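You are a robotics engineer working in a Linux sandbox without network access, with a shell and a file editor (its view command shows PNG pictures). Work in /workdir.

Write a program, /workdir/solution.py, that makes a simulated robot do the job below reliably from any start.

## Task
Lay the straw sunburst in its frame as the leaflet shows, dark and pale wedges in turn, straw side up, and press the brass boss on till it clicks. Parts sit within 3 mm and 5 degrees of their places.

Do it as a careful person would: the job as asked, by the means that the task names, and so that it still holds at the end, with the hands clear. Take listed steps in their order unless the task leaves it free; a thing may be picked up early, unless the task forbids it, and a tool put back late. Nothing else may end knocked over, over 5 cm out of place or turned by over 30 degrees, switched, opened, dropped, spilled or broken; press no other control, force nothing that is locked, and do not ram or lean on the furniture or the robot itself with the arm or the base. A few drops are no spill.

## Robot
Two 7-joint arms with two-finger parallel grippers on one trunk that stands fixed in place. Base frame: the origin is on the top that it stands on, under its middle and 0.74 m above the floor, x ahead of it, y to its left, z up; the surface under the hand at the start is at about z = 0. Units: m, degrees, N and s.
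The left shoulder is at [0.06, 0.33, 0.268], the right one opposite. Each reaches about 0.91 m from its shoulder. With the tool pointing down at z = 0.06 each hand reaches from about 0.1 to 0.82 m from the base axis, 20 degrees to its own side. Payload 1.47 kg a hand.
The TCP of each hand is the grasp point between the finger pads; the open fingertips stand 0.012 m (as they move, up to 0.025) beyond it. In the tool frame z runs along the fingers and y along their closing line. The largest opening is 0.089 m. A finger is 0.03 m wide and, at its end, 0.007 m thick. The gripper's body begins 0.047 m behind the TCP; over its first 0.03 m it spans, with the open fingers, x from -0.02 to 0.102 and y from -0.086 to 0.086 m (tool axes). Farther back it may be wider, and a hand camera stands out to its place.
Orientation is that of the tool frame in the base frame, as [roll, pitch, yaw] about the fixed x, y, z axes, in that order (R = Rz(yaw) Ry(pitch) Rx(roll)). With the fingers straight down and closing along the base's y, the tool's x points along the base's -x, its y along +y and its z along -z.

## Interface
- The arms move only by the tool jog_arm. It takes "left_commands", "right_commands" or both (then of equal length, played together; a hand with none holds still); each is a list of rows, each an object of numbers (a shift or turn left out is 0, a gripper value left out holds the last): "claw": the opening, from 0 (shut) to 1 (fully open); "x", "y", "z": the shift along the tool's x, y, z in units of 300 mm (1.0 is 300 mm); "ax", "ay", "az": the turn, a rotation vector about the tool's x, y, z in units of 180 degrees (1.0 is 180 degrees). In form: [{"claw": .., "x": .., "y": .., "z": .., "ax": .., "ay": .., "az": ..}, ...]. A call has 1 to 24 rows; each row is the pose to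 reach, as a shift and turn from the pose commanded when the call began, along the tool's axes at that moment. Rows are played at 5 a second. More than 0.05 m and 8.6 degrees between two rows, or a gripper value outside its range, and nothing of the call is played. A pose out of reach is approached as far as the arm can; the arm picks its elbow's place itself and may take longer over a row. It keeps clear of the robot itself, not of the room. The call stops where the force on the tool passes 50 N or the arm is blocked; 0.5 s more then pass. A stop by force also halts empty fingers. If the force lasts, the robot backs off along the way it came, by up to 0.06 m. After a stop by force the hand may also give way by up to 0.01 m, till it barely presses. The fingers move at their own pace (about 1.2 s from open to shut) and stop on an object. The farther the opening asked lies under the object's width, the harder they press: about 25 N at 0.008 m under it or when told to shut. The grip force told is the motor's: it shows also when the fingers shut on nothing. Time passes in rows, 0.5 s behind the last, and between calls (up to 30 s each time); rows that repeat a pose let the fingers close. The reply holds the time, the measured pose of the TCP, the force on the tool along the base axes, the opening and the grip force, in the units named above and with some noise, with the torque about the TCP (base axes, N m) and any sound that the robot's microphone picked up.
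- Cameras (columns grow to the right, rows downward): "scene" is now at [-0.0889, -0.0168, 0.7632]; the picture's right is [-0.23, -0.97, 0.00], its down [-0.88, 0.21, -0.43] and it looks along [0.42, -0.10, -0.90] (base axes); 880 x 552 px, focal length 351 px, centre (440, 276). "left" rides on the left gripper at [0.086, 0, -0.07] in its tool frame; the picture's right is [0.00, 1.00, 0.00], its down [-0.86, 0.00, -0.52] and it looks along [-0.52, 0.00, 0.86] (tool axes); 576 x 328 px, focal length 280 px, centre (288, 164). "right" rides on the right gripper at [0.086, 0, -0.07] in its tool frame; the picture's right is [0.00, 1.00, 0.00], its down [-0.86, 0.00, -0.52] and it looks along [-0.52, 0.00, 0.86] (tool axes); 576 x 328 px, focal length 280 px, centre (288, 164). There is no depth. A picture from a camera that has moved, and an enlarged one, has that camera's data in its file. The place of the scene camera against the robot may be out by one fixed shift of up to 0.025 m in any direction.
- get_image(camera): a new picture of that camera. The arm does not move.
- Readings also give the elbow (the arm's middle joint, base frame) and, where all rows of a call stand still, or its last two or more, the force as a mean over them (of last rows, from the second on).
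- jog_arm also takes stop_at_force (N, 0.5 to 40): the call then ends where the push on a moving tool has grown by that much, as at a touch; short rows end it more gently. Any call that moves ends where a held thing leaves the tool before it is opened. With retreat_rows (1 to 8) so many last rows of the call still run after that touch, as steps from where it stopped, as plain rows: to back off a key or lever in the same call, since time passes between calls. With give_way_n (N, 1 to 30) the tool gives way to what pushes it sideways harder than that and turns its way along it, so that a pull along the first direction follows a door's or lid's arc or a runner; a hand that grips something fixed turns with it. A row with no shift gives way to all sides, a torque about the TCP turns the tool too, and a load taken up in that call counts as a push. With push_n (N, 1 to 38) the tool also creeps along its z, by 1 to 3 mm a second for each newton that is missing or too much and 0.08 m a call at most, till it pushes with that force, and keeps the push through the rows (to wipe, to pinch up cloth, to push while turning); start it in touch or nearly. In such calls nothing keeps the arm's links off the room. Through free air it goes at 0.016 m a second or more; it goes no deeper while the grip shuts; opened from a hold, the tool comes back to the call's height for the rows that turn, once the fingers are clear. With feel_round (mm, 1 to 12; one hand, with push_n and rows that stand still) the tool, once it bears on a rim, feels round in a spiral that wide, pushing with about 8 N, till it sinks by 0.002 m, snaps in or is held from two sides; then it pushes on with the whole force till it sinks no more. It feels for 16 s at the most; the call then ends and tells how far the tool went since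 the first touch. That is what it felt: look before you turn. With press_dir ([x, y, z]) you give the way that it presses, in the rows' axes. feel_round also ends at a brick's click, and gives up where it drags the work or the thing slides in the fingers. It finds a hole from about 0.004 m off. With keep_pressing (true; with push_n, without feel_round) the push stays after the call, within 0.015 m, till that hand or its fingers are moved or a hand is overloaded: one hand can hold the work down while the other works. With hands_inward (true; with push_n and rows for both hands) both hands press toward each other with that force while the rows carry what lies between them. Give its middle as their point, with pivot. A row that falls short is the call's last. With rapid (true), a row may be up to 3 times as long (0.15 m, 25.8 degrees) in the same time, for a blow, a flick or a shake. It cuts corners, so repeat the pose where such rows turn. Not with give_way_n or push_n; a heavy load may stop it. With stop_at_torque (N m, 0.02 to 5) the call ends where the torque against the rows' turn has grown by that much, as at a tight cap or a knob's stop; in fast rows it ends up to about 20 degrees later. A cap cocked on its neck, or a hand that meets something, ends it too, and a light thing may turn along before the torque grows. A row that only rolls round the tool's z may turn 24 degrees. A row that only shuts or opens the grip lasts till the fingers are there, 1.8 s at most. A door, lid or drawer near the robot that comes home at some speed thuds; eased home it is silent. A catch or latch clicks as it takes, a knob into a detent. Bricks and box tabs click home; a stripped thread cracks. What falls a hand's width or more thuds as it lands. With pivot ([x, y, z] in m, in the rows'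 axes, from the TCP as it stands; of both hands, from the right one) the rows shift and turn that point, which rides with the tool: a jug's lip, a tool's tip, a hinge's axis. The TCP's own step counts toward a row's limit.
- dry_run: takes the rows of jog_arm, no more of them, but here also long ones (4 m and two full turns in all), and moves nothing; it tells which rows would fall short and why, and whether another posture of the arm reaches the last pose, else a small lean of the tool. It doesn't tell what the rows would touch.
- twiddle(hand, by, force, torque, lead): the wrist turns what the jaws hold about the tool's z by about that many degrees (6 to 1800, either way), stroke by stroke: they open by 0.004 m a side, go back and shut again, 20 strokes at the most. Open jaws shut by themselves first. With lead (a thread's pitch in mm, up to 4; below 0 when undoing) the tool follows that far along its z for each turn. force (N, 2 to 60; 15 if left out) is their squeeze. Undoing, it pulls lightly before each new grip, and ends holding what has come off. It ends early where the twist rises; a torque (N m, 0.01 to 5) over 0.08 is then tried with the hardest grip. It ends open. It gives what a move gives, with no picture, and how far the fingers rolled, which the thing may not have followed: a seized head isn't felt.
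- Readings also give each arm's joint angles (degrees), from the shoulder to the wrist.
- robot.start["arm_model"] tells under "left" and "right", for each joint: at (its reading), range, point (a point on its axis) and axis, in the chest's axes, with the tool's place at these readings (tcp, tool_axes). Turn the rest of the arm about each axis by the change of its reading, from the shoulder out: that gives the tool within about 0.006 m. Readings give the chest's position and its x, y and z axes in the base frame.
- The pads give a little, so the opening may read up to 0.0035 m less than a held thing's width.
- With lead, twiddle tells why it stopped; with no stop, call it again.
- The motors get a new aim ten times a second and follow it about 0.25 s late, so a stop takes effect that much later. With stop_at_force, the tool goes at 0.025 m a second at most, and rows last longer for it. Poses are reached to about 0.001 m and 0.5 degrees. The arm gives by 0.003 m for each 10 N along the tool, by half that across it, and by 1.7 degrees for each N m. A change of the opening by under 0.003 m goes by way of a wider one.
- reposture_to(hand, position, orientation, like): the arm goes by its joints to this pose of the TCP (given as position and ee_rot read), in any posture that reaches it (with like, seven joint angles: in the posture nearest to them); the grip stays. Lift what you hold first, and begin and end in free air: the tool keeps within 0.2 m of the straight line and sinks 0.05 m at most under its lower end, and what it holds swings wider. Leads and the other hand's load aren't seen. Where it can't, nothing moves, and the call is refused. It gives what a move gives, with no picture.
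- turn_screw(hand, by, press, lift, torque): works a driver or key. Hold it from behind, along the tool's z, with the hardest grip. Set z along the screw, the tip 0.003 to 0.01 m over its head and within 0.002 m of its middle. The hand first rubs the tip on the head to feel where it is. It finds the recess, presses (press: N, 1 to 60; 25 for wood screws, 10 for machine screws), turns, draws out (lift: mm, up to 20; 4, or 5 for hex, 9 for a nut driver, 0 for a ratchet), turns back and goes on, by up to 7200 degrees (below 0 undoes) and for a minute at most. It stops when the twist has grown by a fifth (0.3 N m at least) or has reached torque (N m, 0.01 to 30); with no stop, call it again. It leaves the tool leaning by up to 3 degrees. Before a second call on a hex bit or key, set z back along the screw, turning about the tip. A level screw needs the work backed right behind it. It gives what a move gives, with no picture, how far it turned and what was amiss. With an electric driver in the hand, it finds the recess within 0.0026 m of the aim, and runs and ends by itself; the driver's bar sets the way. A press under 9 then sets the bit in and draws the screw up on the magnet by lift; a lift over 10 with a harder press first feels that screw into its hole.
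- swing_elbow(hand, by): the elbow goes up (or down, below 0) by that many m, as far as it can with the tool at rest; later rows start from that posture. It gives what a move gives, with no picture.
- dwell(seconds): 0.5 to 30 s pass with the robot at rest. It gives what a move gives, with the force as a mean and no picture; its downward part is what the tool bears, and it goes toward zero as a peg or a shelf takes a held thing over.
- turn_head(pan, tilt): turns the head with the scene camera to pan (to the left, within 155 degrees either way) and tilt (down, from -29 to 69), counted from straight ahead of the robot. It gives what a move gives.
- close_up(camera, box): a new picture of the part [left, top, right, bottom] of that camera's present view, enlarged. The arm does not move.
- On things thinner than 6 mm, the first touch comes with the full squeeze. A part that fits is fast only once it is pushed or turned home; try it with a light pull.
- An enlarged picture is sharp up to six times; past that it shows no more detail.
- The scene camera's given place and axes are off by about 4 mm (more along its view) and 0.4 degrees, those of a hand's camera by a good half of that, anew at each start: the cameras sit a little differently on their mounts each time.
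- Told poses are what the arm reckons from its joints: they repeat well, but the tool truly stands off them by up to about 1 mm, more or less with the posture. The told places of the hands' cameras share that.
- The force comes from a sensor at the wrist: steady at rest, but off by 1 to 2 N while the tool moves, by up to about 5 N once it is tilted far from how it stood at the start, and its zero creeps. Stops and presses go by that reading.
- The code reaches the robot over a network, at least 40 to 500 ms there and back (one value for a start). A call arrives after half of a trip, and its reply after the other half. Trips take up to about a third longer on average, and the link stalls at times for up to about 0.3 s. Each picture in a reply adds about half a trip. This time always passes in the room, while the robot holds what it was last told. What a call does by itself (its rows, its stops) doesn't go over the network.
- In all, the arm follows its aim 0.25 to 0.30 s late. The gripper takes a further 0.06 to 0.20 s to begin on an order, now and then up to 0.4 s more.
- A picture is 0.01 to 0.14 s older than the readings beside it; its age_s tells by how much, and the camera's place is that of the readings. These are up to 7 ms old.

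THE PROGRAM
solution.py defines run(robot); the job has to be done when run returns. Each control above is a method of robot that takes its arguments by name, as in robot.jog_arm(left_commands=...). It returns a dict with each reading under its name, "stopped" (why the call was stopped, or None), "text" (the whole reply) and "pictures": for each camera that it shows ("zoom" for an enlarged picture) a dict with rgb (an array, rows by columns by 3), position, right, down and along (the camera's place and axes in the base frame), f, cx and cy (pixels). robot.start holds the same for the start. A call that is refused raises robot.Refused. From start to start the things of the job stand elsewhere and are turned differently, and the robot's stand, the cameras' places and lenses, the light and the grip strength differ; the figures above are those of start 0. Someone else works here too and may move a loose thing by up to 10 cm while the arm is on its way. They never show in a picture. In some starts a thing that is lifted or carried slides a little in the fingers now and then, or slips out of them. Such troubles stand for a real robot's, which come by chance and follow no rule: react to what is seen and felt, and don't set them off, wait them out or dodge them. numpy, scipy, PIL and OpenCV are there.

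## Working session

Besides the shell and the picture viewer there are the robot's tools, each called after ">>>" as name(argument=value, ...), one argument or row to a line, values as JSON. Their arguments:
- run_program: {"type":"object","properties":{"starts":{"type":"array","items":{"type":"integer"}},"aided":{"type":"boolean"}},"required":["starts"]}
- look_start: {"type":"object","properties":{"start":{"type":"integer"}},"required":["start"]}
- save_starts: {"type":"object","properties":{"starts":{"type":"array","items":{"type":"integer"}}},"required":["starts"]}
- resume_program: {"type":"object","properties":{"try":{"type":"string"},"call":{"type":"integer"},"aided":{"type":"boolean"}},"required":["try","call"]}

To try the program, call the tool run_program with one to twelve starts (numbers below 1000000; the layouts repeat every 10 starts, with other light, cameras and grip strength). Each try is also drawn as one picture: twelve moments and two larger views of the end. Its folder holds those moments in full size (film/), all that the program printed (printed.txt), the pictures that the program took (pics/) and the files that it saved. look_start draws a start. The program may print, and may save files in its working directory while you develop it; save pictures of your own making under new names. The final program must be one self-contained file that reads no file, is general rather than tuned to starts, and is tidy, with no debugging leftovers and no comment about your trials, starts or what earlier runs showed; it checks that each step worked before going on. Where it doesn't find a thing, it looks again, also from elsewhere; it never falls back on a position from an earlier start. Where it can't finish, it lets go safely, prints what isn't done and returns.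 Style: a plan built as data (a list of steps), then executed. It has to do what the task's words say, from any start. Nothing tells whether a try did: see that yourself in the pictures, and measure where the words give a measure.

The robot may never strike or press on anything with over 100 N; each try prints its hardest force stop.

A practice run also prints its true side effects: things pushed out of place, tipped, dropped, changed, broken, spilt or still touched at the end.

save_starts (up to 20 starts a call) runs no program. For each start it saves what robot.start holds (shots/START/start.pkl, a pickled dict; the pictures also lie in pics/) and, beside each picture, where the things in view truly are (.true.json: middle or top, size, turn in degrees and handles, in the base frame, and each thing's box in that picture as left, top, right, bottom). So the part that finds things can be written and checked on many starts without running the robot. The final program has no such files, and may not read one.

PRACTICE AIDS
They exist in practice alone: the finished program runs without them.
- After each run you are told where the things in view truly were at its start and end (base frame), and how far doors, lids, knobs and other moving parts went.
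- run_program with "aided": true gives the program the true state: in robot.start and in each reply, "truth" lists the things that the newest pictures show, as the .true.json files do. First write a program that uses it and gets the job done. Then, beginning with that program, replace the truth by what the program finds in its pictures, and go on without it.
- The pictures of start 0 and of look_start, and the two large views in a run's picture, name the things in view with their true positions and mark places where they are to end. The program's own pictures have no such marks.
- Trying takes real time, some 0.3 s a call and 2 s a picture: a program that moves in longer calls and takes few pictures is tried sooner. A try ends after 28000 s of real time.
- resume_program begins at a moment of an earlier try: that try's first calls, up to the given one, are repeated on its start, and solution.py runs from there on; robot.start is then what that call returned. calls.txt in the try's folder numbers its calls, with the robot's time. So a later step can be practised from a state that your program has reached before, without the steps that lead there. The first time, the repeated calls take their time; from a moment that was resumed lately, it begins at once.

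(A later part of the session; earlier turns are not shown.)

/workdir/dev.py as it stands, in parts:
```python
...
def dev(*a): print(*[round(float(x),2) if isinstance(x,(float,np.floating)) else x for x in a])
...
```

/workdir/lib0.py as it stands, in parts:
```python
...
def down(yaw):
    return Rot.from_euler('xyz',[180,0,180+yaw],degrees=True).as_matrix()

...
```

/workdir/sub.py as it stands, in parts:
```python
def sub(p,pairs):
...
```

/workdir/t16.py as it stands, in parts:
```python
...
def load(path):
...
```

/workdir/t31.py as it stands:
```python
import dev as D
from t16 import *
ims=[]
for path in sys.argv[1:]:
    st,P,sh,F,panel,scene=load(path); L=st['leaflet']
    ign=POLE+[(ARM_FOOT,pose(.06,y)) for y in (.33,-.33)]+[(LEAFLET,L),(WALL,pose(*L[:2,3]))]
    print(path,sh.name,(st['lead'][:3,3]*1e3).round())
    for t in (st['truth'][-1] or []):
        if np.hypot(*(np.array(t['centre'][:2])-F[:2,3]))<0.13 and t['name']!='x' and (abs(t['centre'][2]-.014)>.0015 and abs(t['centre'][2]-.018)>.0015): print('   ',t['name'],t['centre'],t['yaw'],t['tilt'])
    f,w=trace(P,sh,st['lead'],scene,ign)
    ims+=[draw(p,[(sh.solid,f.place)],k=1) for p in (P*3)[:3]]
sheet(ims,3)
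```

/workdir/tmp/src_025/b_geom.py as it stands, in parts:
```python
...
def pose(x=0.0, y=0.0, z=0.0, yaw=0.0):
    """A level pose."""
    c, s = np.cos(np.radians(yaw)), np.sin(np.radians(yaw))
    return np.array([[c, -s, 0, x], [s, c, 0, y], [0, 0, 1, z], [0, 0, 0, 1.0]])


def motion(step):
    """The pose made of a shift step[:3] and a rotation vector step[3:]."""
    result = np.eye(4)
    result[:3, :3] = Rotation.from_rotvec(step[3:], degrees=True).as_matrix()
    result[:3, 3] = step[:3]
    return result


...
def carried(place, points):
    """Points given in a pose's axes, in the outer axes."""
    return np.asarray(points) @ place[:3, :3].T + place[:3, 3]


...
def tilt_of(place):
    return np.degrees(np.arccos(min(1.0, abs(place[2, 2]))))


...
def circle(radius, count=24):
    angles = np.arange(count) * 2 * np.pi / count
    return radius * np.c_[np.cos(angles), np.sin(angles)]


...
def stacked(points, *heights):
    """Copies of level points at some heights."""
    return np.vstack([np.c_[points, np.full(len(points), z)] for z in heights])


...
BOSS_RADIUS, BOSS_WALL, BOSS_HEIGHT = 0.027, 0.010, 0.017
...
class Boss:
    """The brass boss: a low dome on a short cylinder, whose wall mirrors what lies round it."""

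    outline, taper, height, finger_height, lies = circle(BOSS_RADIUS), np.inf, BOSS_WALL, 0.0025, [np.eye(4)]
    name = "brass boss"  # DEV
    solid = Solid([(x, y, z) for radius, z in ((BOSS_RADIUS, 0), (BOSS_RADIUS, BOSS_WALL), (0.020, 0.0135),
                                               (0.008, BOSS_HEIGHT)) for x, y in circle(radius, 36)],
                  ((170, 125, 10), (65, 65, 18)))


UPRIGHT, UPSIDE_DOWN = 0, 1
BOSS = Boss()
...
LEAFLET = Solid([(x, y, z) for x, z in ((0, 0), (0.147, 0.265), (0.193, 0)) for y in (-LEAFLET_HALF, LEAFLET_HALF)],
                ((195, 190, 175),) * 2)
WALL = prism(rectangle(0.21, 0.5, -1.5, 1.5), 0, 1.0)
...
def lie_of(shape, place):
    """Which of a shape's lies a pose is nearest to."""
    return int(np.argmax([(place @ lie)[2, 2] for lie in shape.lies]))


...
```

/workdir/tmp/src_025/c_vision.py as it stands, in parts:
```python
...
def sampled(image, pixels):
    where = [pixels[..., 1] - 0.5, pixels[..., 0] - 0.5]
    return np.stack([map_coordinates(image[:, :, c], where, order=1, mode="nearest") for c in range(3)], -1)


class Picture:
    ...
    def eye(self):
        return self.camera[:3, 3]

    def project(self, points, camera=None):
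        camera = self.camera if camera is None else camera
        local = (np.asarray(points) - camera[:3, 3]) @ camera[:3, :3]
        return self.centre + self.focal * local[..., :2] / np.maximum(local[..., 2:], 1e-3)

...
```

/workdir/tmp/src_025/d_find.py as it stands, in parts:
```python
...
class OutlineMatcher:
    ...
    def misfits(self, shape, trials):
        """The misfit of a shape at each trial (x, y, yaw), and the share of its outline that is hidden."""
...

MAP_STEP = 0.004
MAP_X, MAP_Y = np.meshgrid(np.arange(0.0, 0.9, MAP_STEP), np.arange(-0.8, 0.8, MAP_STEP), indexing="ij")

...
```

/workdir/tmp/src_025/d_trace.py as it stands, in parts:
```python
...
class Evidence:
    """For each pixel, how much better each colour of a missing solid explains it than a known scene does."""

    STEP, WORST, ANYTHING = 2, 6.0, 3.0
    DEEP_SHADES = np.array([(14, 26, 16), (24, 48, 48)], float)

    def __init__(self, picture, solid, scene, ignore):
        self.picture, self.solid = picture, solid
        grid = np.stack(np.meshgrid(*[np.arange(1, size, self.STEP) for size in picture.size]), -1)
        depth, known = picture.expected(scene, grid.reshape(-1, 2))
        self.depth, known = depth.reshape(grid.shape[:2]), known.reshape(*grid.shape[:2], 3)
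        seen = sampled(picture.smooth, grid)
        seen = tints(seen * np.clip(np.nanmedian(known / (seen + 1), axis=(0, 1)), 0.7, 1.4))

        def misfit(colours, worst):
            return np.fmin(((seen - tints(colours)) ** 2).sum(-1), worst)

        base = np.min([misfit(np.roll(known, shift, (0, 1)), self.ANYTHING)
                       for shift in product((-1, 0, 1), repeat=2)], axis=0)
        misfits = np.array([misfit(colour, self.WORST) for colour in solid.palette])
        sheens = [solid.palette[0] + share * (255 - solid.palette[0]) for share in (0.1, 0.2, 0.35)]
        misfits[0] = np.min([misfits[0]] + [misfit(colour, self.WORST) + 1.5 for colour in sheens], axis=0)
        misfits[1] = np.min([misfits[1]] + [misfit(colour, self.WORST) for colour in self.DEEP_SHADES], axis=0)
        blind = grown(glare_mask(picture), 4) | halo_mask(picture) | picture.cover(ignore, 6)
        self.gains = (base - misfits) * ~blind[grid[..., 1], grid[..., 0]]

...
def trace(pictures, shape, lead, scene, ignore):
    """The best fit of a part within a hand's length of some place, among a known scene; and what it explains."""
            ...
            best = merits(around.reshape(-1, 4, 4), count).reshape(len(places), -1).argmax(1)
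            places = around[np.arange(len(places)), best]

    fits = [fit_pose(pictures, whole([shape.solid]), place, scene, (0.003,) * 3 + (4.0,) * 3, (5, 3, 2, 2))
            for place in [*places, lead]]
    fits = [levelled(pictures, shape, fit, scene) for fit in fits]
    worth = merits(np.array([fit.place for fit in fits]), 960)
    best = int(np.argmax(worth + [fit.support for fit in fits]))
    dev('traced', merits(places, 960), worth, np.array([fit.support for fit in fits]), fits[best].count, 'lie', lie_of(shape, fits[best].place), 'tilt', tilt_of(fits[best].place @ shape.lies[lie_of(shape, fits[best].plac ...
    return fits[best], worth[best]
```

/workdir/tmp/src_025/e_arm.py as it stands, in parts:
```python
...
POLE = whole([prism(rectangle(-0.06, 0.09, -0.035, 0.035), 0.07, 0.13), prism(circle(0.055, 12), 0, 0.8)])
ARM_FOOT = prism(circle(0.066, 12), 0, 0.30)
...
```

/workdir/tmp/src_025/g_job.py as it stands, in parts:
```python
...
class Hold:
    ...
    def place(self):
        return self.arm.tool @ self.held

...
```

```bash
cd /workdir && awk '/===== boss/,0' runs/025_start114/log.txt | grep -v "review\|stock\|  dry\| no \|frame \|choices" | cut -c1-200 | head -110
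```

```text
[1912s #1158 w3582] ===== boss
[1912s #1158 w3582] part brass boss [ 523.5  -145.5     0.      0.      0.      2.25] 1.32
[1912s #1159 w3583] chosen lay 0.0 (150, 0) grip [  0.     0.   -24.47] open 12.0 twist -130.54
[1921s #1162 w3593] fit 0.84 61 [-0.4   0.61 -0.    0.   -0.    0.59] []
[1921s #1163 w3594] chosen lay 0.0 (150, 0) grip [  0.     0.   -24.47] open 12.0 twist -133.35
[1929s #1169 w3605] gripped 54.0 54.1 [-0.34 -0.37  0.57  0.3  -0.   -0.31] [  -0.5   26.4   22.3  121.4  -17.3   35.3 -121.5]
[1933s #1171 w3612] INJECTED DROP False
[1935s #1172 w3615] TROUBLE injected drop
[1937s #1173 w3617] fallen [ 447.03 -121.3    42.     -0.08   -0.06  -45.21] [ 484.7  -133.67   42.25]
[1947s #1183 w3633] case 21 brass boss
[1947s #1183 w3636] traced [1.96 1.95 1.92 1.96] [ 1.2   1.2   1.2   1.18 -9.18] [1.   1.   1.   1.   0.07] 222 lie 0 tilt 0.4 [ 517.22 -134.75    6.9 ] -171.21
[1947s #1183 w3636] part brass boss [ 517.22 -134.75    6.9    -0.06    0.59 -171.21] 1.0
[1947s #1184 w3639] chosen lay 0.0 (60, 0) grip [  0.     0.   -24.47] open 12.0 twist 134.32
[1961s #1191 w3654] gripped 54.0 52.5 [-0.06  0.18 -0.83  0.01 -0.06  0.09] [ 18.1  23.1   4.9 122.5  -2.6  34.4 136. ]
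[1967s #1194 w3671] held 0.69 68 [-0.09  1.14 -0.03  0.03 -0.02  0.  ] tilt 0.29 op 52.5
[1971s #1198 w3682] held 0.68 72 [ 0.66  0.65  1.98 -7.68  4.45 -0.01] tilt 8.48 op 52.5
[1976s #1202 w3696] boss down 13.89
[1993s #1203 w3743]   >> jog_arm the right tool went since the first touch: [0.0026, 0.0013, 0.0001]
[1993s #1203 w3743] boss at None [  4.14   2.6   42.03   0.36  -0.15 -20.64]
[1994s #1205 w3748] held 0.66 72 [-0.81 -0.5  -0.11 -0.02 -0.02  0.05] tilt 0.31 op 52.8
[1998s #1209 w3759] held 0.65 68 [-0.    0.06  0.03 -0.02  0.01  0.01] tilt 0.3 op 52.8
[2003s #1213 w3772] boss down 14.17
[2020s #1214 w3818]   >> jog_arm the right tool went since the first touch: [0.001, -0.0023, 0.0]
[2020s #1214 w3818] boss at None [  1.93  -1.73  42.33   0.48  -0.7  -20.31]
[2021s #1216 w3822] held 0.69 70 [-0.05 -0.04  0.01 -0.01 -0.    0.02] tilt 0.63 op 52.8
[2025s #1220 w3832] held 0.68 71 [ 0.06  0.34  0.08 -0.03  0.01  0.02] tilt 0.21 op 52.8
[2028s #1223 w3842]   >> jog_arm stops so far: 1, the hardest at 53 N
[2028s #1223 w3842] TROUBLE the right arm stopped short (stopped in row 1 (right hand): the force on the tool passed its limit at 53 N (the readings are from after the stop); the commanded pose is now
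[2030s #1224 w3845]   >> jog_arm stops so far: 1, the hardest at 53 N
[2030s #1225 w3847]   >> jog_arm stops so far: 1, the hardest at 53 N
[2030s #1226 w3849] aside [ 180.  -100.     0.    -0.    -0.  -112.4]
[2034s #1227 w3860]   >> jog_arm stops so far: 1, the hardest at 53 N
[2035s #1228 w3864]   >> jog_arm stops so far: 1, the hardest at 53 N
[2038s #1229 w3872]   >> jog_arm stops so far: 1, the hardest at 53 N
[2038s #1229 w3872] put down 5.94
[2039s #1230 w3875]   >> jog_arm stops so far: 1, the hardest at 53 N
[2041s #1231 w3878]   >> jog_arm stops so far: 1, the hardest at 53 N
[2042s #1232 w3879]   >> jog_arm stops so far: 1, the hardest at 53 N
[2043s #1233 w3881]   >> jog_arm stops so far: 1, the hardest at 53 N
[2046s #1234 w3885]   >> jog_arm stops so far: 1, the hardest at 53 N
[2048s #1235 w3887]   >> reposture_to stops so far: 1, the hardest at 53 N
[2050s #1237 w3891]   >> jog_arm stops so far: 1, the hardest at 53 N
[2054s #1240 w3897]   >> jog_arm stops so far: 1, the hardest at 53 N
[2057s #1243 w3903]   >> jog_arm stops so far: 1, the hardest at 53 N
[2057s #1244 w3904] case 22 brass boss
[2057s #1244 w3906] traced [1.71 1.71 1.71 1.69] [0.96 0.95 0.96 0.97 0.93] [0.76 0.76 0.77 0.76 0.77] 172 lie 0 tilt 1.25 [ 179.39 -100.48    6.61] 44.59
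[2057s #1244 w3906] part brass boss [ 179.39 -100.48    6.61   -1.25   -0.27   44.59] 1.0
[2057s #1245 w3910] chosen lay 0.0 (0, 0) grip [  0.     0.   -24.47] open 12.0 twist 17.99
[2065s #1246 w3917]   >> jog_arm stops so far: 1, the hardest at 53 N
[2066s #1247 w3919]   >> jog_arm stops so far: 1, the hardest at 53 N
[2068s #1248 w3922]   >> jog_arm stops so far: 1, the hardest at 53 N
[2069s #1249 w3923]   >> jog_arm stops so far: 1, the hardest at 53 N
[2070s #1250 w3924]   >> jog_arm stops so far: 1, the hardest at 53 N
[2072s #1251 w3928]   >> jog_arm stops so far: 1, the hardest at 53 N
[2074s #1252 w3931]   >> jog_arm stops so far: 1, the hardest at 53 N
[2074s #1252 w3931] gripped 54.0 53.1 [-1.38 -0.01  0.18 -0.37 -0.08 -0.21] [ 32.5 -16.   37.5 170.4  20.4  24.8   5.4]
[2075s #1253 w3934]   >> jog_arm stops so far: 1, the hardest at 53 N
[2077s #1254 w3938]   >> jog_arm stops so far: 1, the hardest at 53 N
[2077s #1255 w3940] held 0.65 65 [-0.12  0.71  0.01  0.01  0.01 -0.  ] tilt 0.19 op 53.1
[2079s #1256 w3943]   >> jog_arm stops so far: 1, the hardest at 53 N
[2080s #1257 w3946]   >> jog_arm stops so far: 1, the hardest at 53 N
[2081s #1258 w3948]   >> jog_arm stops so far: 1, the hardest at 53 N
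[2081s #1259 w3950] held 0.76 76 [-0.48 -0.    1.29 -0.05  3.21 -0.  ] tilt 3.24 op 52.8
[2083s #1260 w3956]   >> jog_arm stops so far: 1, the hardest at 53 N
[2084s #1261 w3958]   >> jog_arm stops so far: 1, the hardest at 53 N
[2085s #1262 w3961]   >> jog_arm stops so far: 1, the hardest at 53 N
[2086s #1263 w3965]   >> jog_arm stops so far: 1, the hardest at 53 N
[2086s #1263 w3965] boss down 14.04
[2103s #1264 w4020]   >> jog_arm the right tool went since the first touch: [0.0011, -0.003, 0.0001]
[2103s #1264 w4020]   >> jog_arm stops so far: 1, the hardest at 53 N
[2103s #1264 w4020] boss at None [ 2.08 -2.44 42.37  0.2  -0.68 38.73]
[2104s #1265 w4023]   >> jog_arm stops so far: 1, the hardest at 53 N
[2104s #1266 w4025] held 0.77 80 [ 2.18  0.16  1.02 -0.02  4.23  0.  ] tilt 3.48 op 52.8
[2106s #1267 w4030]   >> jog_arm stops so far: 1, the hardest at 53 N
[2107s #1268 w4033]   >> jog_arm stops so far: 1, the hardest at 53 N
[2108s #1269 w4035]   >> jog_arm stops so far: 1, the hardest at 53 N
[2108s #1270 w4037] held 0.66 69 [ 0.14 -0.07  0.07 -0.    0.05  0.01] tilt 0.29 op 52.8
[2110s #1271 w4041]   >> jog_arm stops so far: 1, the hardest at 53 N
[2111s #1272 w4044]   >> jog_arm stops so far: 1, the hardest at 53 N
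[2111s #1272 w4044] TROUBLE the right arm stopped short (None)
[2112s #1273 w4046]   >> jog_arm stops so far: 1, the hardest at 53 N
[2113s #1274 w4048]   >> jog_arm stops so far: 1, the hardest at 53 N
[2113s #1275 w4050] aside [ 180.  -100.     0.     0.     0.   -52.8]
[2117s #1276 w4058]   >> jog_arm stops so far: 1, the hardest at 53 N
[2118s #1277 w4061]   >> jog_arm stops so far: 1, the hardest at 53 N
[2120s #1278 w4067]   >> jog_arm stops so far: 1, the hardest at 53 N
[2120s #1278 w4067] put down 2.98
[2122s #1279 w4071]   >> jog_arm stops so far: 1, the hardest at 53 N
[2124s #1280 w4075]   >> jog_arm stops so far: 1, the hardest at 53 N
[2125s #1281 w4077]   >> jog_arm stops so far: 1, the hardest at 53 N
[2126s #1282 w4079]   >> jog_arm stops so far: 1, the hardest at 53 N
[2126s #1282 w4079] part brass boss [179.79 -99.81   0.     0.     0.   -52.79] 3.0
[2126s #1283 w4079] chosen lay 0.0 (15, 0) grip [  0.     0.   -24.51] open 12.0 twist 100.26
[2127s #1284 w4081]   >> jog_arm stops so far: 1, the hardest at 53 N
[2127s #1285 w4083] fit 0.45 33 [-1.74 -1.27  0.    0.   -0.    1.33] []
[2127s #1285 w4083] TROUBLE it isn't where it was
[2130s #1287 w4086]   >> jog_arm stops so far: 1, the hardest at 53 N
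[2133s #1290 w4094]   >> jog_arm stops so far: 1, the hardest at 53 N
[2137s #1293 w4102]   >> jog_arm stops so far: 1, the hardest at 53 N
[2137s #1294 w4103] case 23 brass boss
[2137s #1294 w4106] traced [0.33 0.32 0.32 0.34] [ 0.1   0.26  0.24  0.25 -0.07] [0.46 0.37 0.38 0.37 0.41] 82 lie 0 tilt 0.0 [176.74 -99.89   0.  ] 83.11
[2142s #1296 w4116]   >> jog_arm stops so far: 1, the hardest at 53 N
[2145s #1299 w4124]   >> jog_arm stops so far: 1, the hardest at 53 N
[2149s #1302 w4131]   >> jog_arm stops so far: 1, the hardest at 53 N
[2149s #1303 w4132] case 24 brass boss
[2149s #1303 w4135] traced [0.87 0.87 0.86 0.87] [0.04 0.04 0.03 0.   0.04] [0.61 0.6  0.59 0.61 0.61] 135 lie 0 tilt 0.76 [176.97 -98.76   6.33] 82.99
[2154s #1305 w4140]   >> jog_arm stops so far: 1, the hardest at 53 N
[2157s #1308 w4146]   >> jog_arm stops so far: 1, the hardest at 53 N
[2161s #1311 w4153]   >> jog_arm stops so far: 1, the hardest at 53 N
[2161s #1312 w4154] case 25 brass boss
```

```bash
cd /workdir && export OMP_NUM_THREADS=1 && python t31.py runs/025_start114/case_2[1235].pkl; python - <<'E'
import pickle,glob
for p in sorted(glob.glob('runs/025_start114/case_2[1-9].pkl')):
    st=pickle.load(open(p,'rb'))
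    print(p[-11:],[t for tt in st['truth'][-1:] for t in (tt or []) if 'boss' in t['name']])
E
cat src/f_grip.py; sed -n 1,68p src/b_geom.py
```

```text
runs/025_start114/case_21.pkl brass boss [ 485. -134.   42.]
traced [1.96 1.95 1.94 1.97] [ 1.2   1.2   1.19  1.18 -9.18] [1.   1.   1.   1.   0.07] 222 lie 0 tilt 0.4 [ 517.22 -134.75    6.9 ] -171.21
runs/025_start114/case_22.pkl brass boss [ 181. -101.    6.]
traced [1.71 1.71 1.71 1.69] [0.96 0.95 0.96 0.97 0.93] [0.76 0.76 0.77 0.76 0.77] 172 lie 0 tilt 1.25 [ 179.39 -100.48    6.61] 44.59
runs/025_start114/case_23.pkl brass boss [ 180. -100.    0.]
traced [0.33 0.32 0.32 0.34] [ 0.1   0.26  0.24  0.25 -0.07] [0.46 0.37 0.38 0.37 0.41] 83 lie 0 tilt 0.0 [176.72 -99.92   0.  ] 82.33
runs/025_start114/case_25.pkl brass boss [177. -99.   6.]
traced [1.49 1.48 1.48 1.49] [0.63 0.62 0.62 0.63 0.61] [0.81 0.82 0.81 0.82 0.81] 167 lie 0 tilt 0.7 [176.56 -98.84   6.93] 21.35
case_21.pkl []
case_22.pkl []
case_23.pkl []
case_24.pkl []
case_25.pkl []
case_26.pkl []
case_27.pkl []
case_28.pkl []
case_29.pkl []


# ---------------------------------------------------------------------------------------------
# Grips
# ---------------------------------------------------------------------------------------------

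PAD_HALF = 0.015
LAY, TURN_OVER, SHIFT = "lay", "turn over", "shift"


@dataclass(eq=False)
class Grip:
    """A way to take a part: to lay it, to turn it over, or only to shift it to a better place.

    `tool` is the tool's pose in the part's axes and `span` the part's width across the fingers then;
    `held` is the part's pose in the tool's axes once the fingers have squared it.
    """
    purpose: str
    tool: np.ndarray
    span: float
    held: np.ndarray
    cost: float
    attitude: tuple


def tool_on(shape, lie, middle, heading, lean, height):
    """The pose of the tool whose fingertips straddle a lying part at some x, and the part's width there."""
    stance, edges = shape.lies[lie] @ pose(x=middle, yaw=heading), shape.solid.edges
    outline = carried(inverse(stance), np.linspace(edges[:, 0], edges[:, 1], 2400 // len(edges)).reshape(-1, 3))
    across = outline[np.abs(outline[:, 0]) <= PAD_HALF, 1]
    span, height = np.ptp(across), height + PAD_HALF * abs(np.sin(np.radians(lean)))
    stance = stance @ pose(y=(across.max() + across.min()) / 2, z=height)
    return stance @ motion([0, 0, 0, 0, lean, 0]) @ pose(z=tip_length(min(span, FULL_OPENING))) @ DOWN, span


def deep_height(shape):
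    """How high over a part's underside the fingertips are in a deep grip."""
    return max(0.0017, 0.4 * shape.finger_height)


@cache
def grips_for(shape, lie, purpose):
    """The grips on a lying part that serve a purpose, best first.

    A wedge tapers, so the pads pinch it with the edges nearer its wide end: `along` is how far from
    its centre of mass. To be turned over it is taken near its tip, which leaves room for the other hand.
    """
    rough = purpose == SHIFT
    if shape is BOSS:
        stances = [(0.0, heading, heading, 0.0) for heading in range(0, 360, 15)]
    else:
        last = -0.015 if purpose == TURN_OVER else min(shape.outline[1:3, 0].min() - 0.003, 0.021)
        stances = [(along - PAD_HALF, end + slant, end, abs(along) / 0.008 + abs(slant) / 15 + end / 120)
                   for along in np.arange(-0.024, last, 0.008 if rough else 0.004)
                   for end in (0, 180) for slant in ((0, 15, -15, 30, -30) if rough else [0])]
    deep = deep_height(shape) if lie <= UPSIDE_DOWN else 0.002
    depths = [(0, shape.finger_height if purpose == LAY else deep, 0.0)]
    if rough:
        depths += [(lean, deep, abs(lean) / 8) for lean in (8, -8, 16, -16, 24, -24)]
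        depths += [(0, shape.height - 0.0035, 2.0)]
    grips = []
    for (middle, heading, squared, cost), (lean, height, extra) in product(stances, depths):
        pinch_rise = max(0.0, -2 * PAD_HALF * np.sin(np.radians(lean)) * np.cos(np.radians(squared)))
        if shape is BOSS or height + pinch_rise < shape.height - 0.003:
            tool, span = tool_on(shape, lie, middle, heading, lean, height)
            held = inverse(tool_on(shape, lie, middle, squared, lean, height)[0])
            grips.append(Grip(purpose, tool, span, held, cost + extra, (heading, lean)))
    return sorted((grip for grip in grips if grip.span < FULL_OPENING - 0.010), key=lambda grip: grip.cost)


def finger_room(tool, opening, scene):
    """How far the fingers stay off those solids of a scene that stand higher than their tips."""
    points = carried(tool, finger_points(opening))
    lowest = points[:, 2].min()
    near = [(solid, place) for solid, place in scene
            if apart(place, tool) < 0.25 and carried(place, solid.corners)[:, 2].max() > lowest]
    return room_for(points, near) if near else np.inf


def opening_for(tool, span, scene):
    """The opening with which the fingers best go down round a part, and the least room they then have."""
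    choices = []
    for margin in (0.006, 0.004, 0.0025):
        opening = min(span + 2 * margin, FULL_OPENING)
        choices.append((opening, min(margin, finger_room(tool, opening, scene))))
        if choices[-1][1] >= margin:
            break
    return max(choices, key=lambda choice: choice[1])


def part_points(shape, place):
    """Points round the foot and the top of a part."""
    return carried(place, stacked(dotted(shape.outline, 0.01), 0.0, shape.height))


def fingertips_on(point, attitude):
    """The pose, at some attitude, in which the shut fingertips touch a point from above."""
    tips = carried(attitude, finger_points(0.0))
    return pose(*(point - tips[tips[:, 2] < tips[:, 2].min() + 0.0005].mean(0))) @ attitude

# ---------------------------------------------------------------------------------------------
# Poses (4 x 4 matrices)
# ---------------------------------------------------------------------------------------------

def pose(x=0.0, y=0.0, z=0.0, yaw=0.0):
    """A level pose."""
    c, s = np.cos(np.radians(yaw)), np.sin(np.radians(yaw))
    return np.array([[c, -s, 0, x], [s, c, 0, y], [0, 0, 1, z], [0, 0, 0, 1.0]])


def motion(step):
    """The pose made of a shift step[:3] and a rotation vector step[3:]."""
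    result = np.eye(4)
    result[:3, :3] = Rotation.from_rotvec(step[3:], degrees=True).as_matrix()
    result[:3, 3] = step[:3]
    return result


def step_between(a, b):
    """The shift and rotation vector, along a's axes, that lead from pose a to pose b."""
    delta = inverse(a) @ b
    return np.r_[delta[:3, 3], Rotation.from_matrix(delta[:3, :3]).as_rotvec(degrees=True)]


def inverse(place):
    return np.linalg.inv(place)


def carried(place, points):
    """Points given in a pose's axes, in the outer axes."""
    return np.asarray(points) @ place[:3, :3].T + place[:3, 3]


def carried_by_each(places, points):
    places = np.asarray(places)
    return points @ places[:, :3, :3].transpose(0, 2, 1) + places[:, None, :3, 3]


def yaw_of(place):
    return np.degrees(np.arctan2(place[1, 0], place[0, 0]))


def tilt_of(place):
    return np.degrees(np.arccos(min(1.0, abs(place[2, 2]))))


def apart(a, b):
    """The level distance between two poses."""
    return np.linalg.norm(a[:2, 3] - b[:2, 3])


def wrapped(angle):
    return (angle + 180.0) % 360.0 - 180.0


def unit(vectors):
    vectors = np.asarray(vectors, float)
    return vectors / np.maximum(np.linalg.norm(vectors, axis=-1, keepdims=True), 1e-12)


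# ---------------------------------------------------------------------------------------------
# The kit: convex solids with the rough colours of their faces
# ---------------------------------------------------------------------------------------------

UNKNOWN = (np.nan,) * 3
TABLE_COLOUR, CORK_COLOUR = (100, 76, 56), (205, 165, 128)
```

View /workdir/tmp/a.png

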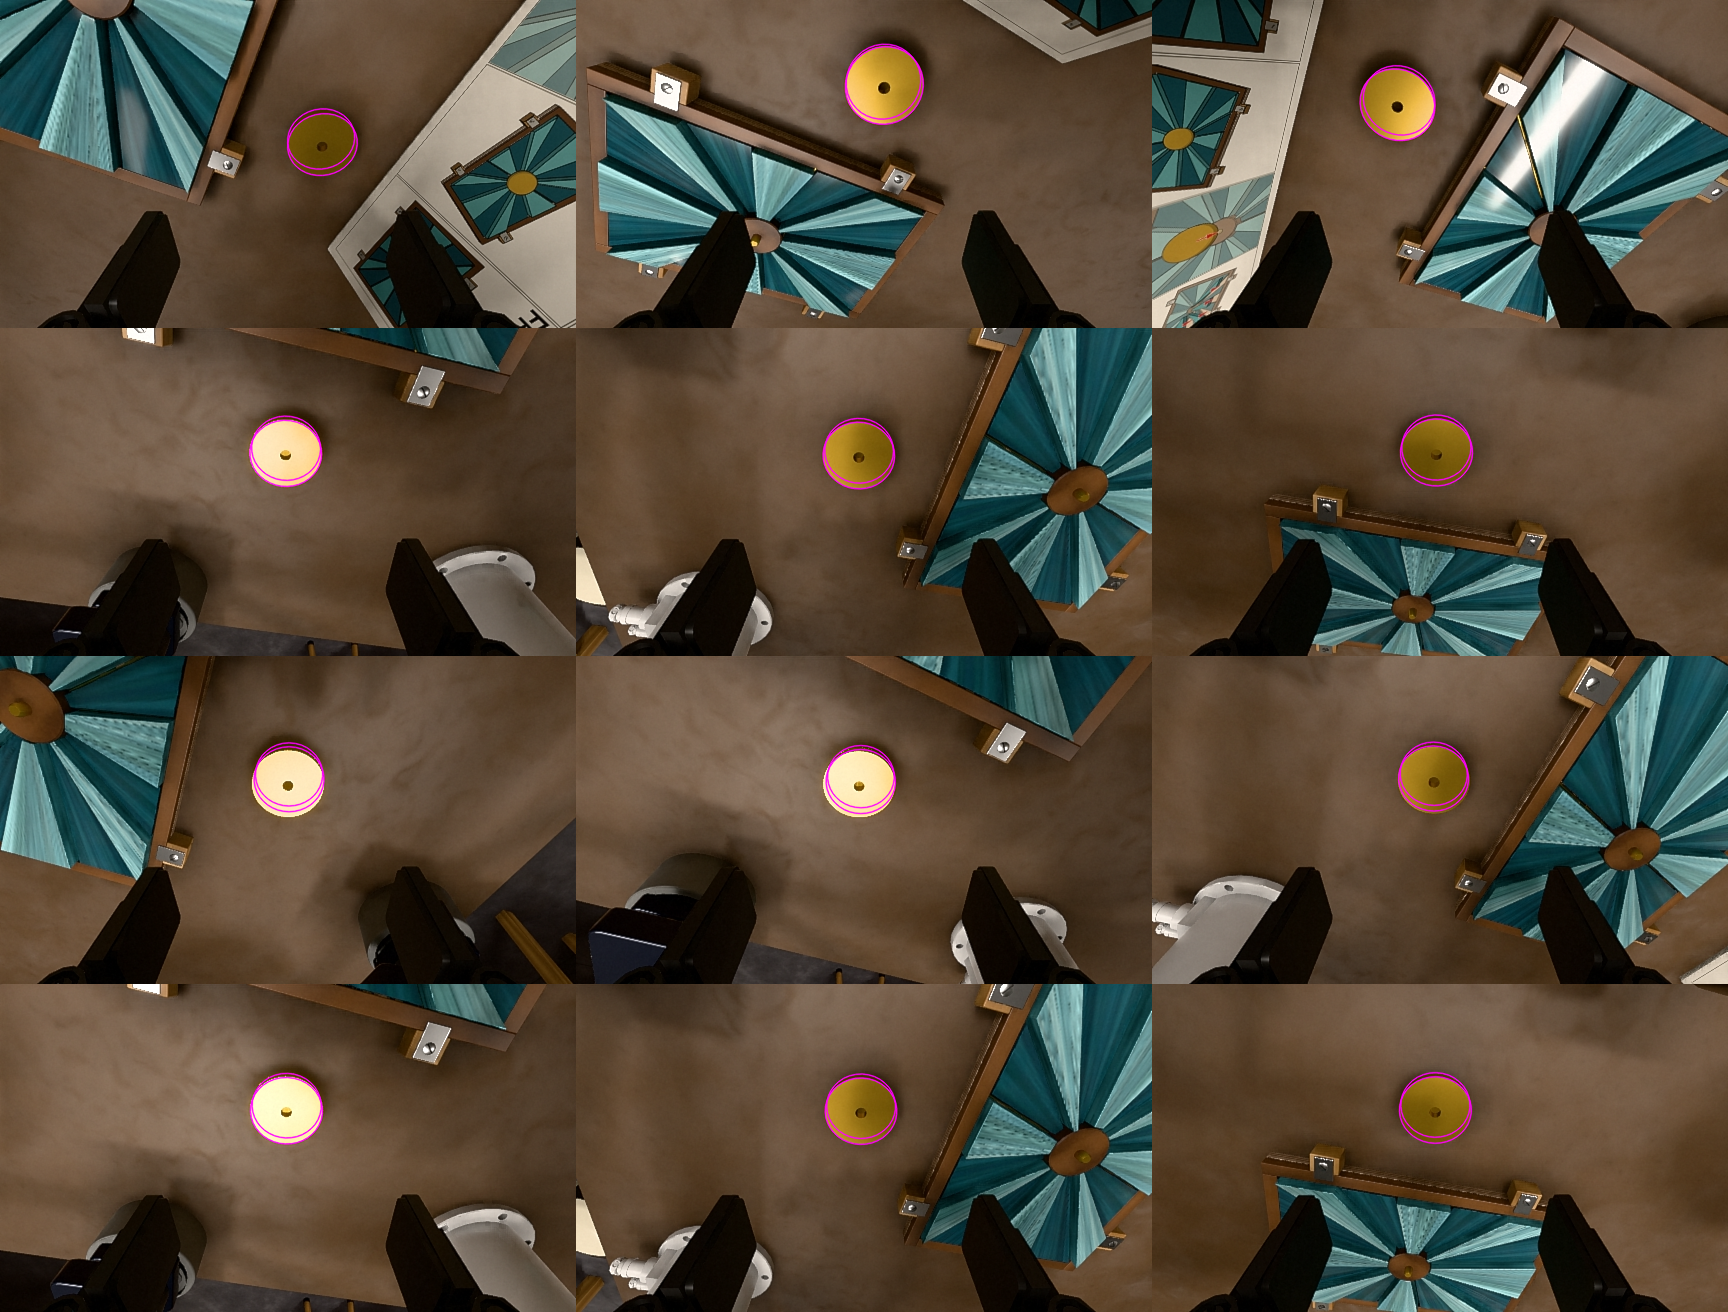

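```bash
cd /workdir && export OMP_NUM_THREADS=1 && cat src/e_arm.py | sed -n 1,232p | grep -n "def settle" -A22; grep -n "def fit_held" -A22 src/c_vision.py; grep -n "BOSS_\|PIN_" src/b_geom.py | head; cat > tmp/e.py <<'E'
from sub import sub
sub('src/b_geom.py',[
('''    outline, taper, height, finger_height, lies = circle(BOSS_RADIUS), np.inf, BOSS_WALL, 0.0025, [np.eye(4)]
''','''    outline, taper, height, finger_height = circle(BOSS_RADIUS), np.inf, BOSS_WALL, 0.0025
    lies = [np.eye(4), motion([0, 0, BOSS_HEIGHT, 180, 0, 0])]
'''),
('''"""The brass boss: a low dome on a short cylinder, whose wall mirrors what lies round it."""''',
 '''"""The brass boss: a low dome on a short cylinder, with the hole for the pin in its flat underside."""'''),
])
sub('src/d_find.py',[
('''MAP_STEP = 0.004
''','''def shows_hole(pictures, place):
    """Whether a boss whose wall is at some pose shows its hole, and so lies upside down."""
    face = place @ pose(z=BOSS_WALL * (place[2, 2] > 0))

    def darkest(picture, *radii):
        points = carried(face, stacked(np.vstack([circle(radius) for radius in radii]), 0.0))
        return np.percentile(sampled(picture.smooth, picture.project(points)).sum(-1), 10) + 10

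    contrasts = [darkest(picture, 0.001, 0.0025, 0.004) / darkest(picture, 0.008) for picture in pictures]
    dev('hole', np.array(contrasts))  # DEV
    return np.median(contrasts) < 0.85


MAP_STEP = 0.004
'''),
])
sub('src/d_trace.py',[
('''    DEEP_SHADES = np.array([(14, 26, 16), (24, 48, 48)], float)
''','''    DEEP_SHADES = ((1, (14, 26, 16)), (1, (24, 48, 48)), (3, (52, 28, 8)))      # by row of the palette
'''),
('''        misfits[1] = np.min([misfits[1]] + [misfit(colour, self.WORST) for colour in self.DEEP_SHADES], axis=0)
''','''        for row, colour in self.DEEP_SHADES:
            misfits[row] = np.minimum(misfits[row], misfit(np.array(colour), self.WORST))
'''),
('''    dev('traced',''','''    fit = fits[best]
    if shape is BOSS and shows_hole(pictures, fit.place) != (lie_of(shape, fit.place) == UPSIDE_DOWN):
        fit = replace(fit, place=fit.place @ motion([0, 0, BOSS_WALL, 180, 0, 0]))
    dev('traced','''),
('return fits[best], worth[best]','return fit, worth[best]'),
])
E
PYTHONPATH=. python tmp/e.py; cat > t32.py <<'E'
import dev as D
from t16 import *
import os
lines=[]; D.dev=lambda *a: lines.append(a)
for path in sorted(glob.glob('runs/*/case_*.pkl'))[int(sys.argv[1])::2]:
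    st,P,sh,F,panel,scene=load(path); L=st['leaflet']
    if sh is not BOSS: continue
    scene=[x for x in scene if x[0] is not BOSS.solid]
    ign=POLE+[(ARM_FOOT,pose(.06,y)) for y in (.33,-.33)]+[(LEAFLET,L),(WALL,pose(*L[:2,3]))]
    lines.clear(); f,w=trace(P,sh,st['lead'],scene,ign); t=lines[-1]
    print(path[5:-4],'hole',lines[0][1],'fit lie',t[6],'-> lie',lie_of(sh,f.place),f'w{w:.2f} s{f.support:.2f} tilt{tilt_of(f.place):.0f}',(f.place[:3,3]*1e3).round(1),flush=True)
E
(python t32.py 0 > tmp/r0.txt 2>&1 & python t32.py 1 > tmp/r1.txt 2>&1; wait); sort tmp/r0.txt tmp/r1.txt; python t31.py runs/025_start105/case_0[23].pkl
```

```text
196:    def settle(self, target):
197-        """Go to a pose close by, as exactly as the motors can."""
198-        for _ in range(3):
199-            self.move([target], pace=0.006)
200-            error = step_between(self.tool, target)
201-            if np.linalg.norm(error[:2]) < 0.0003 and abs(error[5]) < 0.25:
202-                return
203-
204-    def feel_down(self, target, pace=0.001, force=3.0):
205-        """Go down toward a pose till something is touched; returns how far above it the tool ends."""
206-        way = in_steps([self.tool, target], pace)
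207-        for first in range(0, len(way), 24):
208-            if self.play(way[first:first + 24], stop_at_force=force):
209-                break
210-        return self.tool[2, 3] - target[2, 3]
211-
212-    def set_opening(self, opening):
213-        self.play([self.tool] * 2, opening)
214-
215-    def rest(self, parked=False):
216-        """Take up a plain posture high over the table: facing ahead, or parked out to the side."""
217-        target, posture = self.base @ self.REST, [0.0, -27.0, 0.0, 131.0, 0.0, 76.0, 0.0]
218-        if parked:
220:def fit_held(picture, solid, guess, rest, usual):
221-    """The pose of a part in the fingers of the picture's hand.
222-
223-    The pads keep a part square and at its height, and one picture hardly tells height from distance.
224-    So it is looked for along the pads, and let sink or tip only where that gives less than the
225-    `usual` support.
226-    """
227-    square, tipped = (0.003, 0.0003, 0.0001, 0.1, 0.1, 0.4), (0.003, 0.0005, 0.001, 0.2, 2.0, 0.6)
228-    axes = np.c_[picture.tool[:, :3], guess[:, 3]]
229-    local = inverse(axes) @ guess
230-    best = fit_pose([picture], [(solid, local)], axes, rest, square)
231-    for spread, enough, margin in ((square, 0.8, 0.05), (tipped, usual, 0.10)):
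232-        if best.support < enough:
233-            fits = [fit_pose([picture], [(solid, local)], axes @ pose(x=x), rest, spread)
234-                    for x in (0.0, 0.003, -0.003, 0.007, -0.007)]
235-            better = [fit for fit in fits if fit.support > best.support + margin and fit.count > best.count]
236-            best = max(better, key=lambda fit: fit.support, default=best)
237-    return replace(best, place=best.place @ local)
238-
239-
240-def calibrate(pictures, body, frame, mount):
241-    """The frame's pose and the hand camera's true place on its mount, from views all round."""
242-    spread = np.array(LEVEL + (0.003,) * 3 + (0.3,) * 3)
171:FLOOR, RIM_TOP, HUB_TOP, PIN_TOP = 0.009, 0.018, 0.028, 0.036
173:BOSS_RADIUS, BOSS_WALL, BOSS_HEIGHT = 0.027, 0.010, 0.017
188:              prism(circle(0.004, 8), HUB_TOP, PIN_TOP)]
242:    outline, taper, height, finger_height, lies = circle(BOSS_RADIUS), np.inf, BOSS_WALL, 0.0025, [np.eye(4)]
244:    solid = Solid([(x, y, z) for radius, z in ((BOSS_RADIUS, 0), (BOSS_RADIUS, BOSS_WALL), (0.020, 0.0135),
245:                                               (0.008, BOSS_HEIGHT)) for x, y in circle(radius, 36)],
017_start5/case_03 hole [1.12 1.34 1.06] fit lie 0 -> lie 0 w1.30 s0.83 tilt13 [ 366.1 -180.4   31.5]
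025_start112/case_15 hole [1.04 0.99 0.99] fit lie 0 -> lie 0 w1.37 s0.96 tilt36 [ 448.8 -162.5   14.3]
025_start114/case_21 hole [0.6  0.16 0.14] fit lie 0 -> lie 1 w1.20 s1.00 tilt0 [ 517.2 -134.8   16.9]
025_start114/case_22 hole [0.28 0.49 0.64] fit lie 0 -> lie 1 w0.97 s0.76 tilt1 [ 179.3 -100.3   16.6]
025_start114/case_23 hole [0.36 0.36 0.62] fit lie 0 -> lie 1 w0.26 s0.37 tilt0 [176.7 -99.9  10. ]
025_start114/case_24 hole [0.83 0.24 0.29] fit lie 0 -> lie 1 w0.04 s0.61 tilt1 [176.9 -98.6  16.3]
025_start114/case_25 hole [0.32 0.59 0.67] fit lie 0 -> lie 1 w0.63 s0.82 tilt1 [176.5 -98.7  16.9]
025_start114/case_26 hole [0.47 0.45 0.55] fit lie 0 -> lie 1 w0.33 s0.39 tilt0 [178.3 -98.6  10. ]
025_start114/case_27 hole [0.81 0.26 0.31] fit lie 0 -> lie 1 w0.15 s0.62 tilt1 [178.4 -97.5  16. ]
025_start114/case_28 hole [0.32 0.53 0.78] fit lie 0 -> lie 1 w0.85 s0.67 tilt1 [178.3 -97.3  16.4]
025_start114/case_29 hole [0.25 0.39 0.64] fit lie 0 -> lie 1 w0.40 s0.65 tilt1 [225.2 -92.2  16.5]
025_start114/case_30 hole [0.59 0.2  0.25] fit lie 0 -> lie 1 w0.44 s0.81 tilt1 [ 163.7 -140.9   16.2]
025_start114/case_31 hole [0.14 0.26 0.77] fit lie 0 -> lie 1 w1.10 s0.97 tilt1 [ 163.6 -141.1   16.2]
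025_start114/case_32 hole [0.4  0.27 0.24] fit lie 0 -> lie 1 w0.02 s0.70 tilt0 [ 161.9 -139.3   16.8]
025_start114/case_33 hole [0.69 0.17 0.24] fit lie 0 -> lie 1 w0.44 s0.80 tilt0 [ 161.6 -139.5   16.3]
025_start114/case_34 hole [0.71 0.22 0.15] fit lie 0 -> lie 1 w0.99 s0.96 tilt1 [ 161.8 -140.    16.4]
025_start114/case_35 hole [0.28 0.21 0.39] fit lie 0 -> lie 1 w0.08 s0.71 tilt1 [ 161.9 -140.2   15.7]
025_start114/case_36 hole [0.23 0.23 0.64] fit lie 0 -> lie 1 w0.51 s0.82 tilt1 [ 161.9 -140.    16.1]
025_start114/case_37 hole [0.62 0.2  0.15] fit lie 0 -> lie 1 w0.95 s0.85 tilt11 [ 165.  -119.4   14.7]
025_start114/case_38 hole [0.21 0.25 0.33] fit lie 0 -> lie 1 w0.71 s0.73 tilt1 [ 340.  -298.1   16.4]
025_start114/case_39 hole [0.41 0.21 0.21] fit lie 0 -> lie 1 w0.46 s0.86 tilt1 [ 342.8 -298.6   16.9]
025_start114/case_40 hole [0.3  0.22 0.57] fit lie 0 -> lie 1 w0.43 s0.64 tilt8 [ 348.  -117.8   44.5]
025_start114/case_41 hole [0.3  0.25 0.52] fit lie 0 -> lie 1 w-0.15 s0.50 tilt1 [180.2 -99.1  15.9]
025_start114/case_42 hole [0.72 0.26 0.3 ] fit lie 0 -> lie 1 w0.10 s0.65 tilt1 [180.3 -99.   16.2]
025_start114/case_43 hole [0.31 0.59 0.7 ] fit lie 0 -> lie 1 w0.97 s0.83 tilt1 [180.4 -99.   16. ]
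025_start114/case_44 hole [0.24 0.23 0.4 ] fit lie 0 -> lie 1 w0.87 s0.72 tilt1 [ 340.2 -297.7   16.7]
025_start114/case_45 hole [0.31 0.22 0.71] fit lie 0 -> lie 1 w0.03 s0.73 tilt0 [ 160.8 -118.6   16.6]
025_start114/case_46 hole [0.69 0.29 0.17] fit lie 0 -> lie 1 w1.05 s0.89 tilt0 [ 160.9 -118.9   16.4]
025_start114/case_47 hole [0.34 0.32 0.58] fit lie 0 -> lie 1 w-0.19 s0.50 tilt1 [179.7 -99.3  16. ]
025_start114/case_48 hole [0.67 0.27 0.29] fit lie 0 -> lie 1 w0.05 s0.66 tilt1 [179.5 -99.2  16.2]
025_start114/case_49 hole [0.3  0.5  0.64] fit lie 0 -> lie 1 w0.94 s0.82 tilt1 [179.7 -99.3  16.3]
025_start118/case_09 hole [1.33 1.11 1.17] fit lie 0 -> lie 0 w1.01 s0.84 tilt1 [ 350.2 -140.    26.7]
runs/025_start105/case_02.pkl dark wedge 3 [ 335. -113.   68.]
    thin dark wedge [0.321, -0.194, 0.025] -68.0 90
traced [0.73 0.73 0.73 0.73] [  0.33   0.33   0.33   0.32 -11.4 ] [0.48 0.48 0.47 0.48 0.02] 192 lie 2 tilt 10.4 [ 331.31 -200.64   27.62] -66.02
runs/025_start105/case_03.pkl dark wedge 3 [ 335. -113.   68.]
    thin dark wedge [0.321, -0.194, 0.025] -68.0 90
traced [0.74 0.75 0.7  0.7 ] [  0.34   0.34   0.35   0.34 -11.68] [0.45 0.42 0.45 0.45 0.01] 179 lie 2 tilt 9.22 [ 331.66 -201.91   29.03] -66.27
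```

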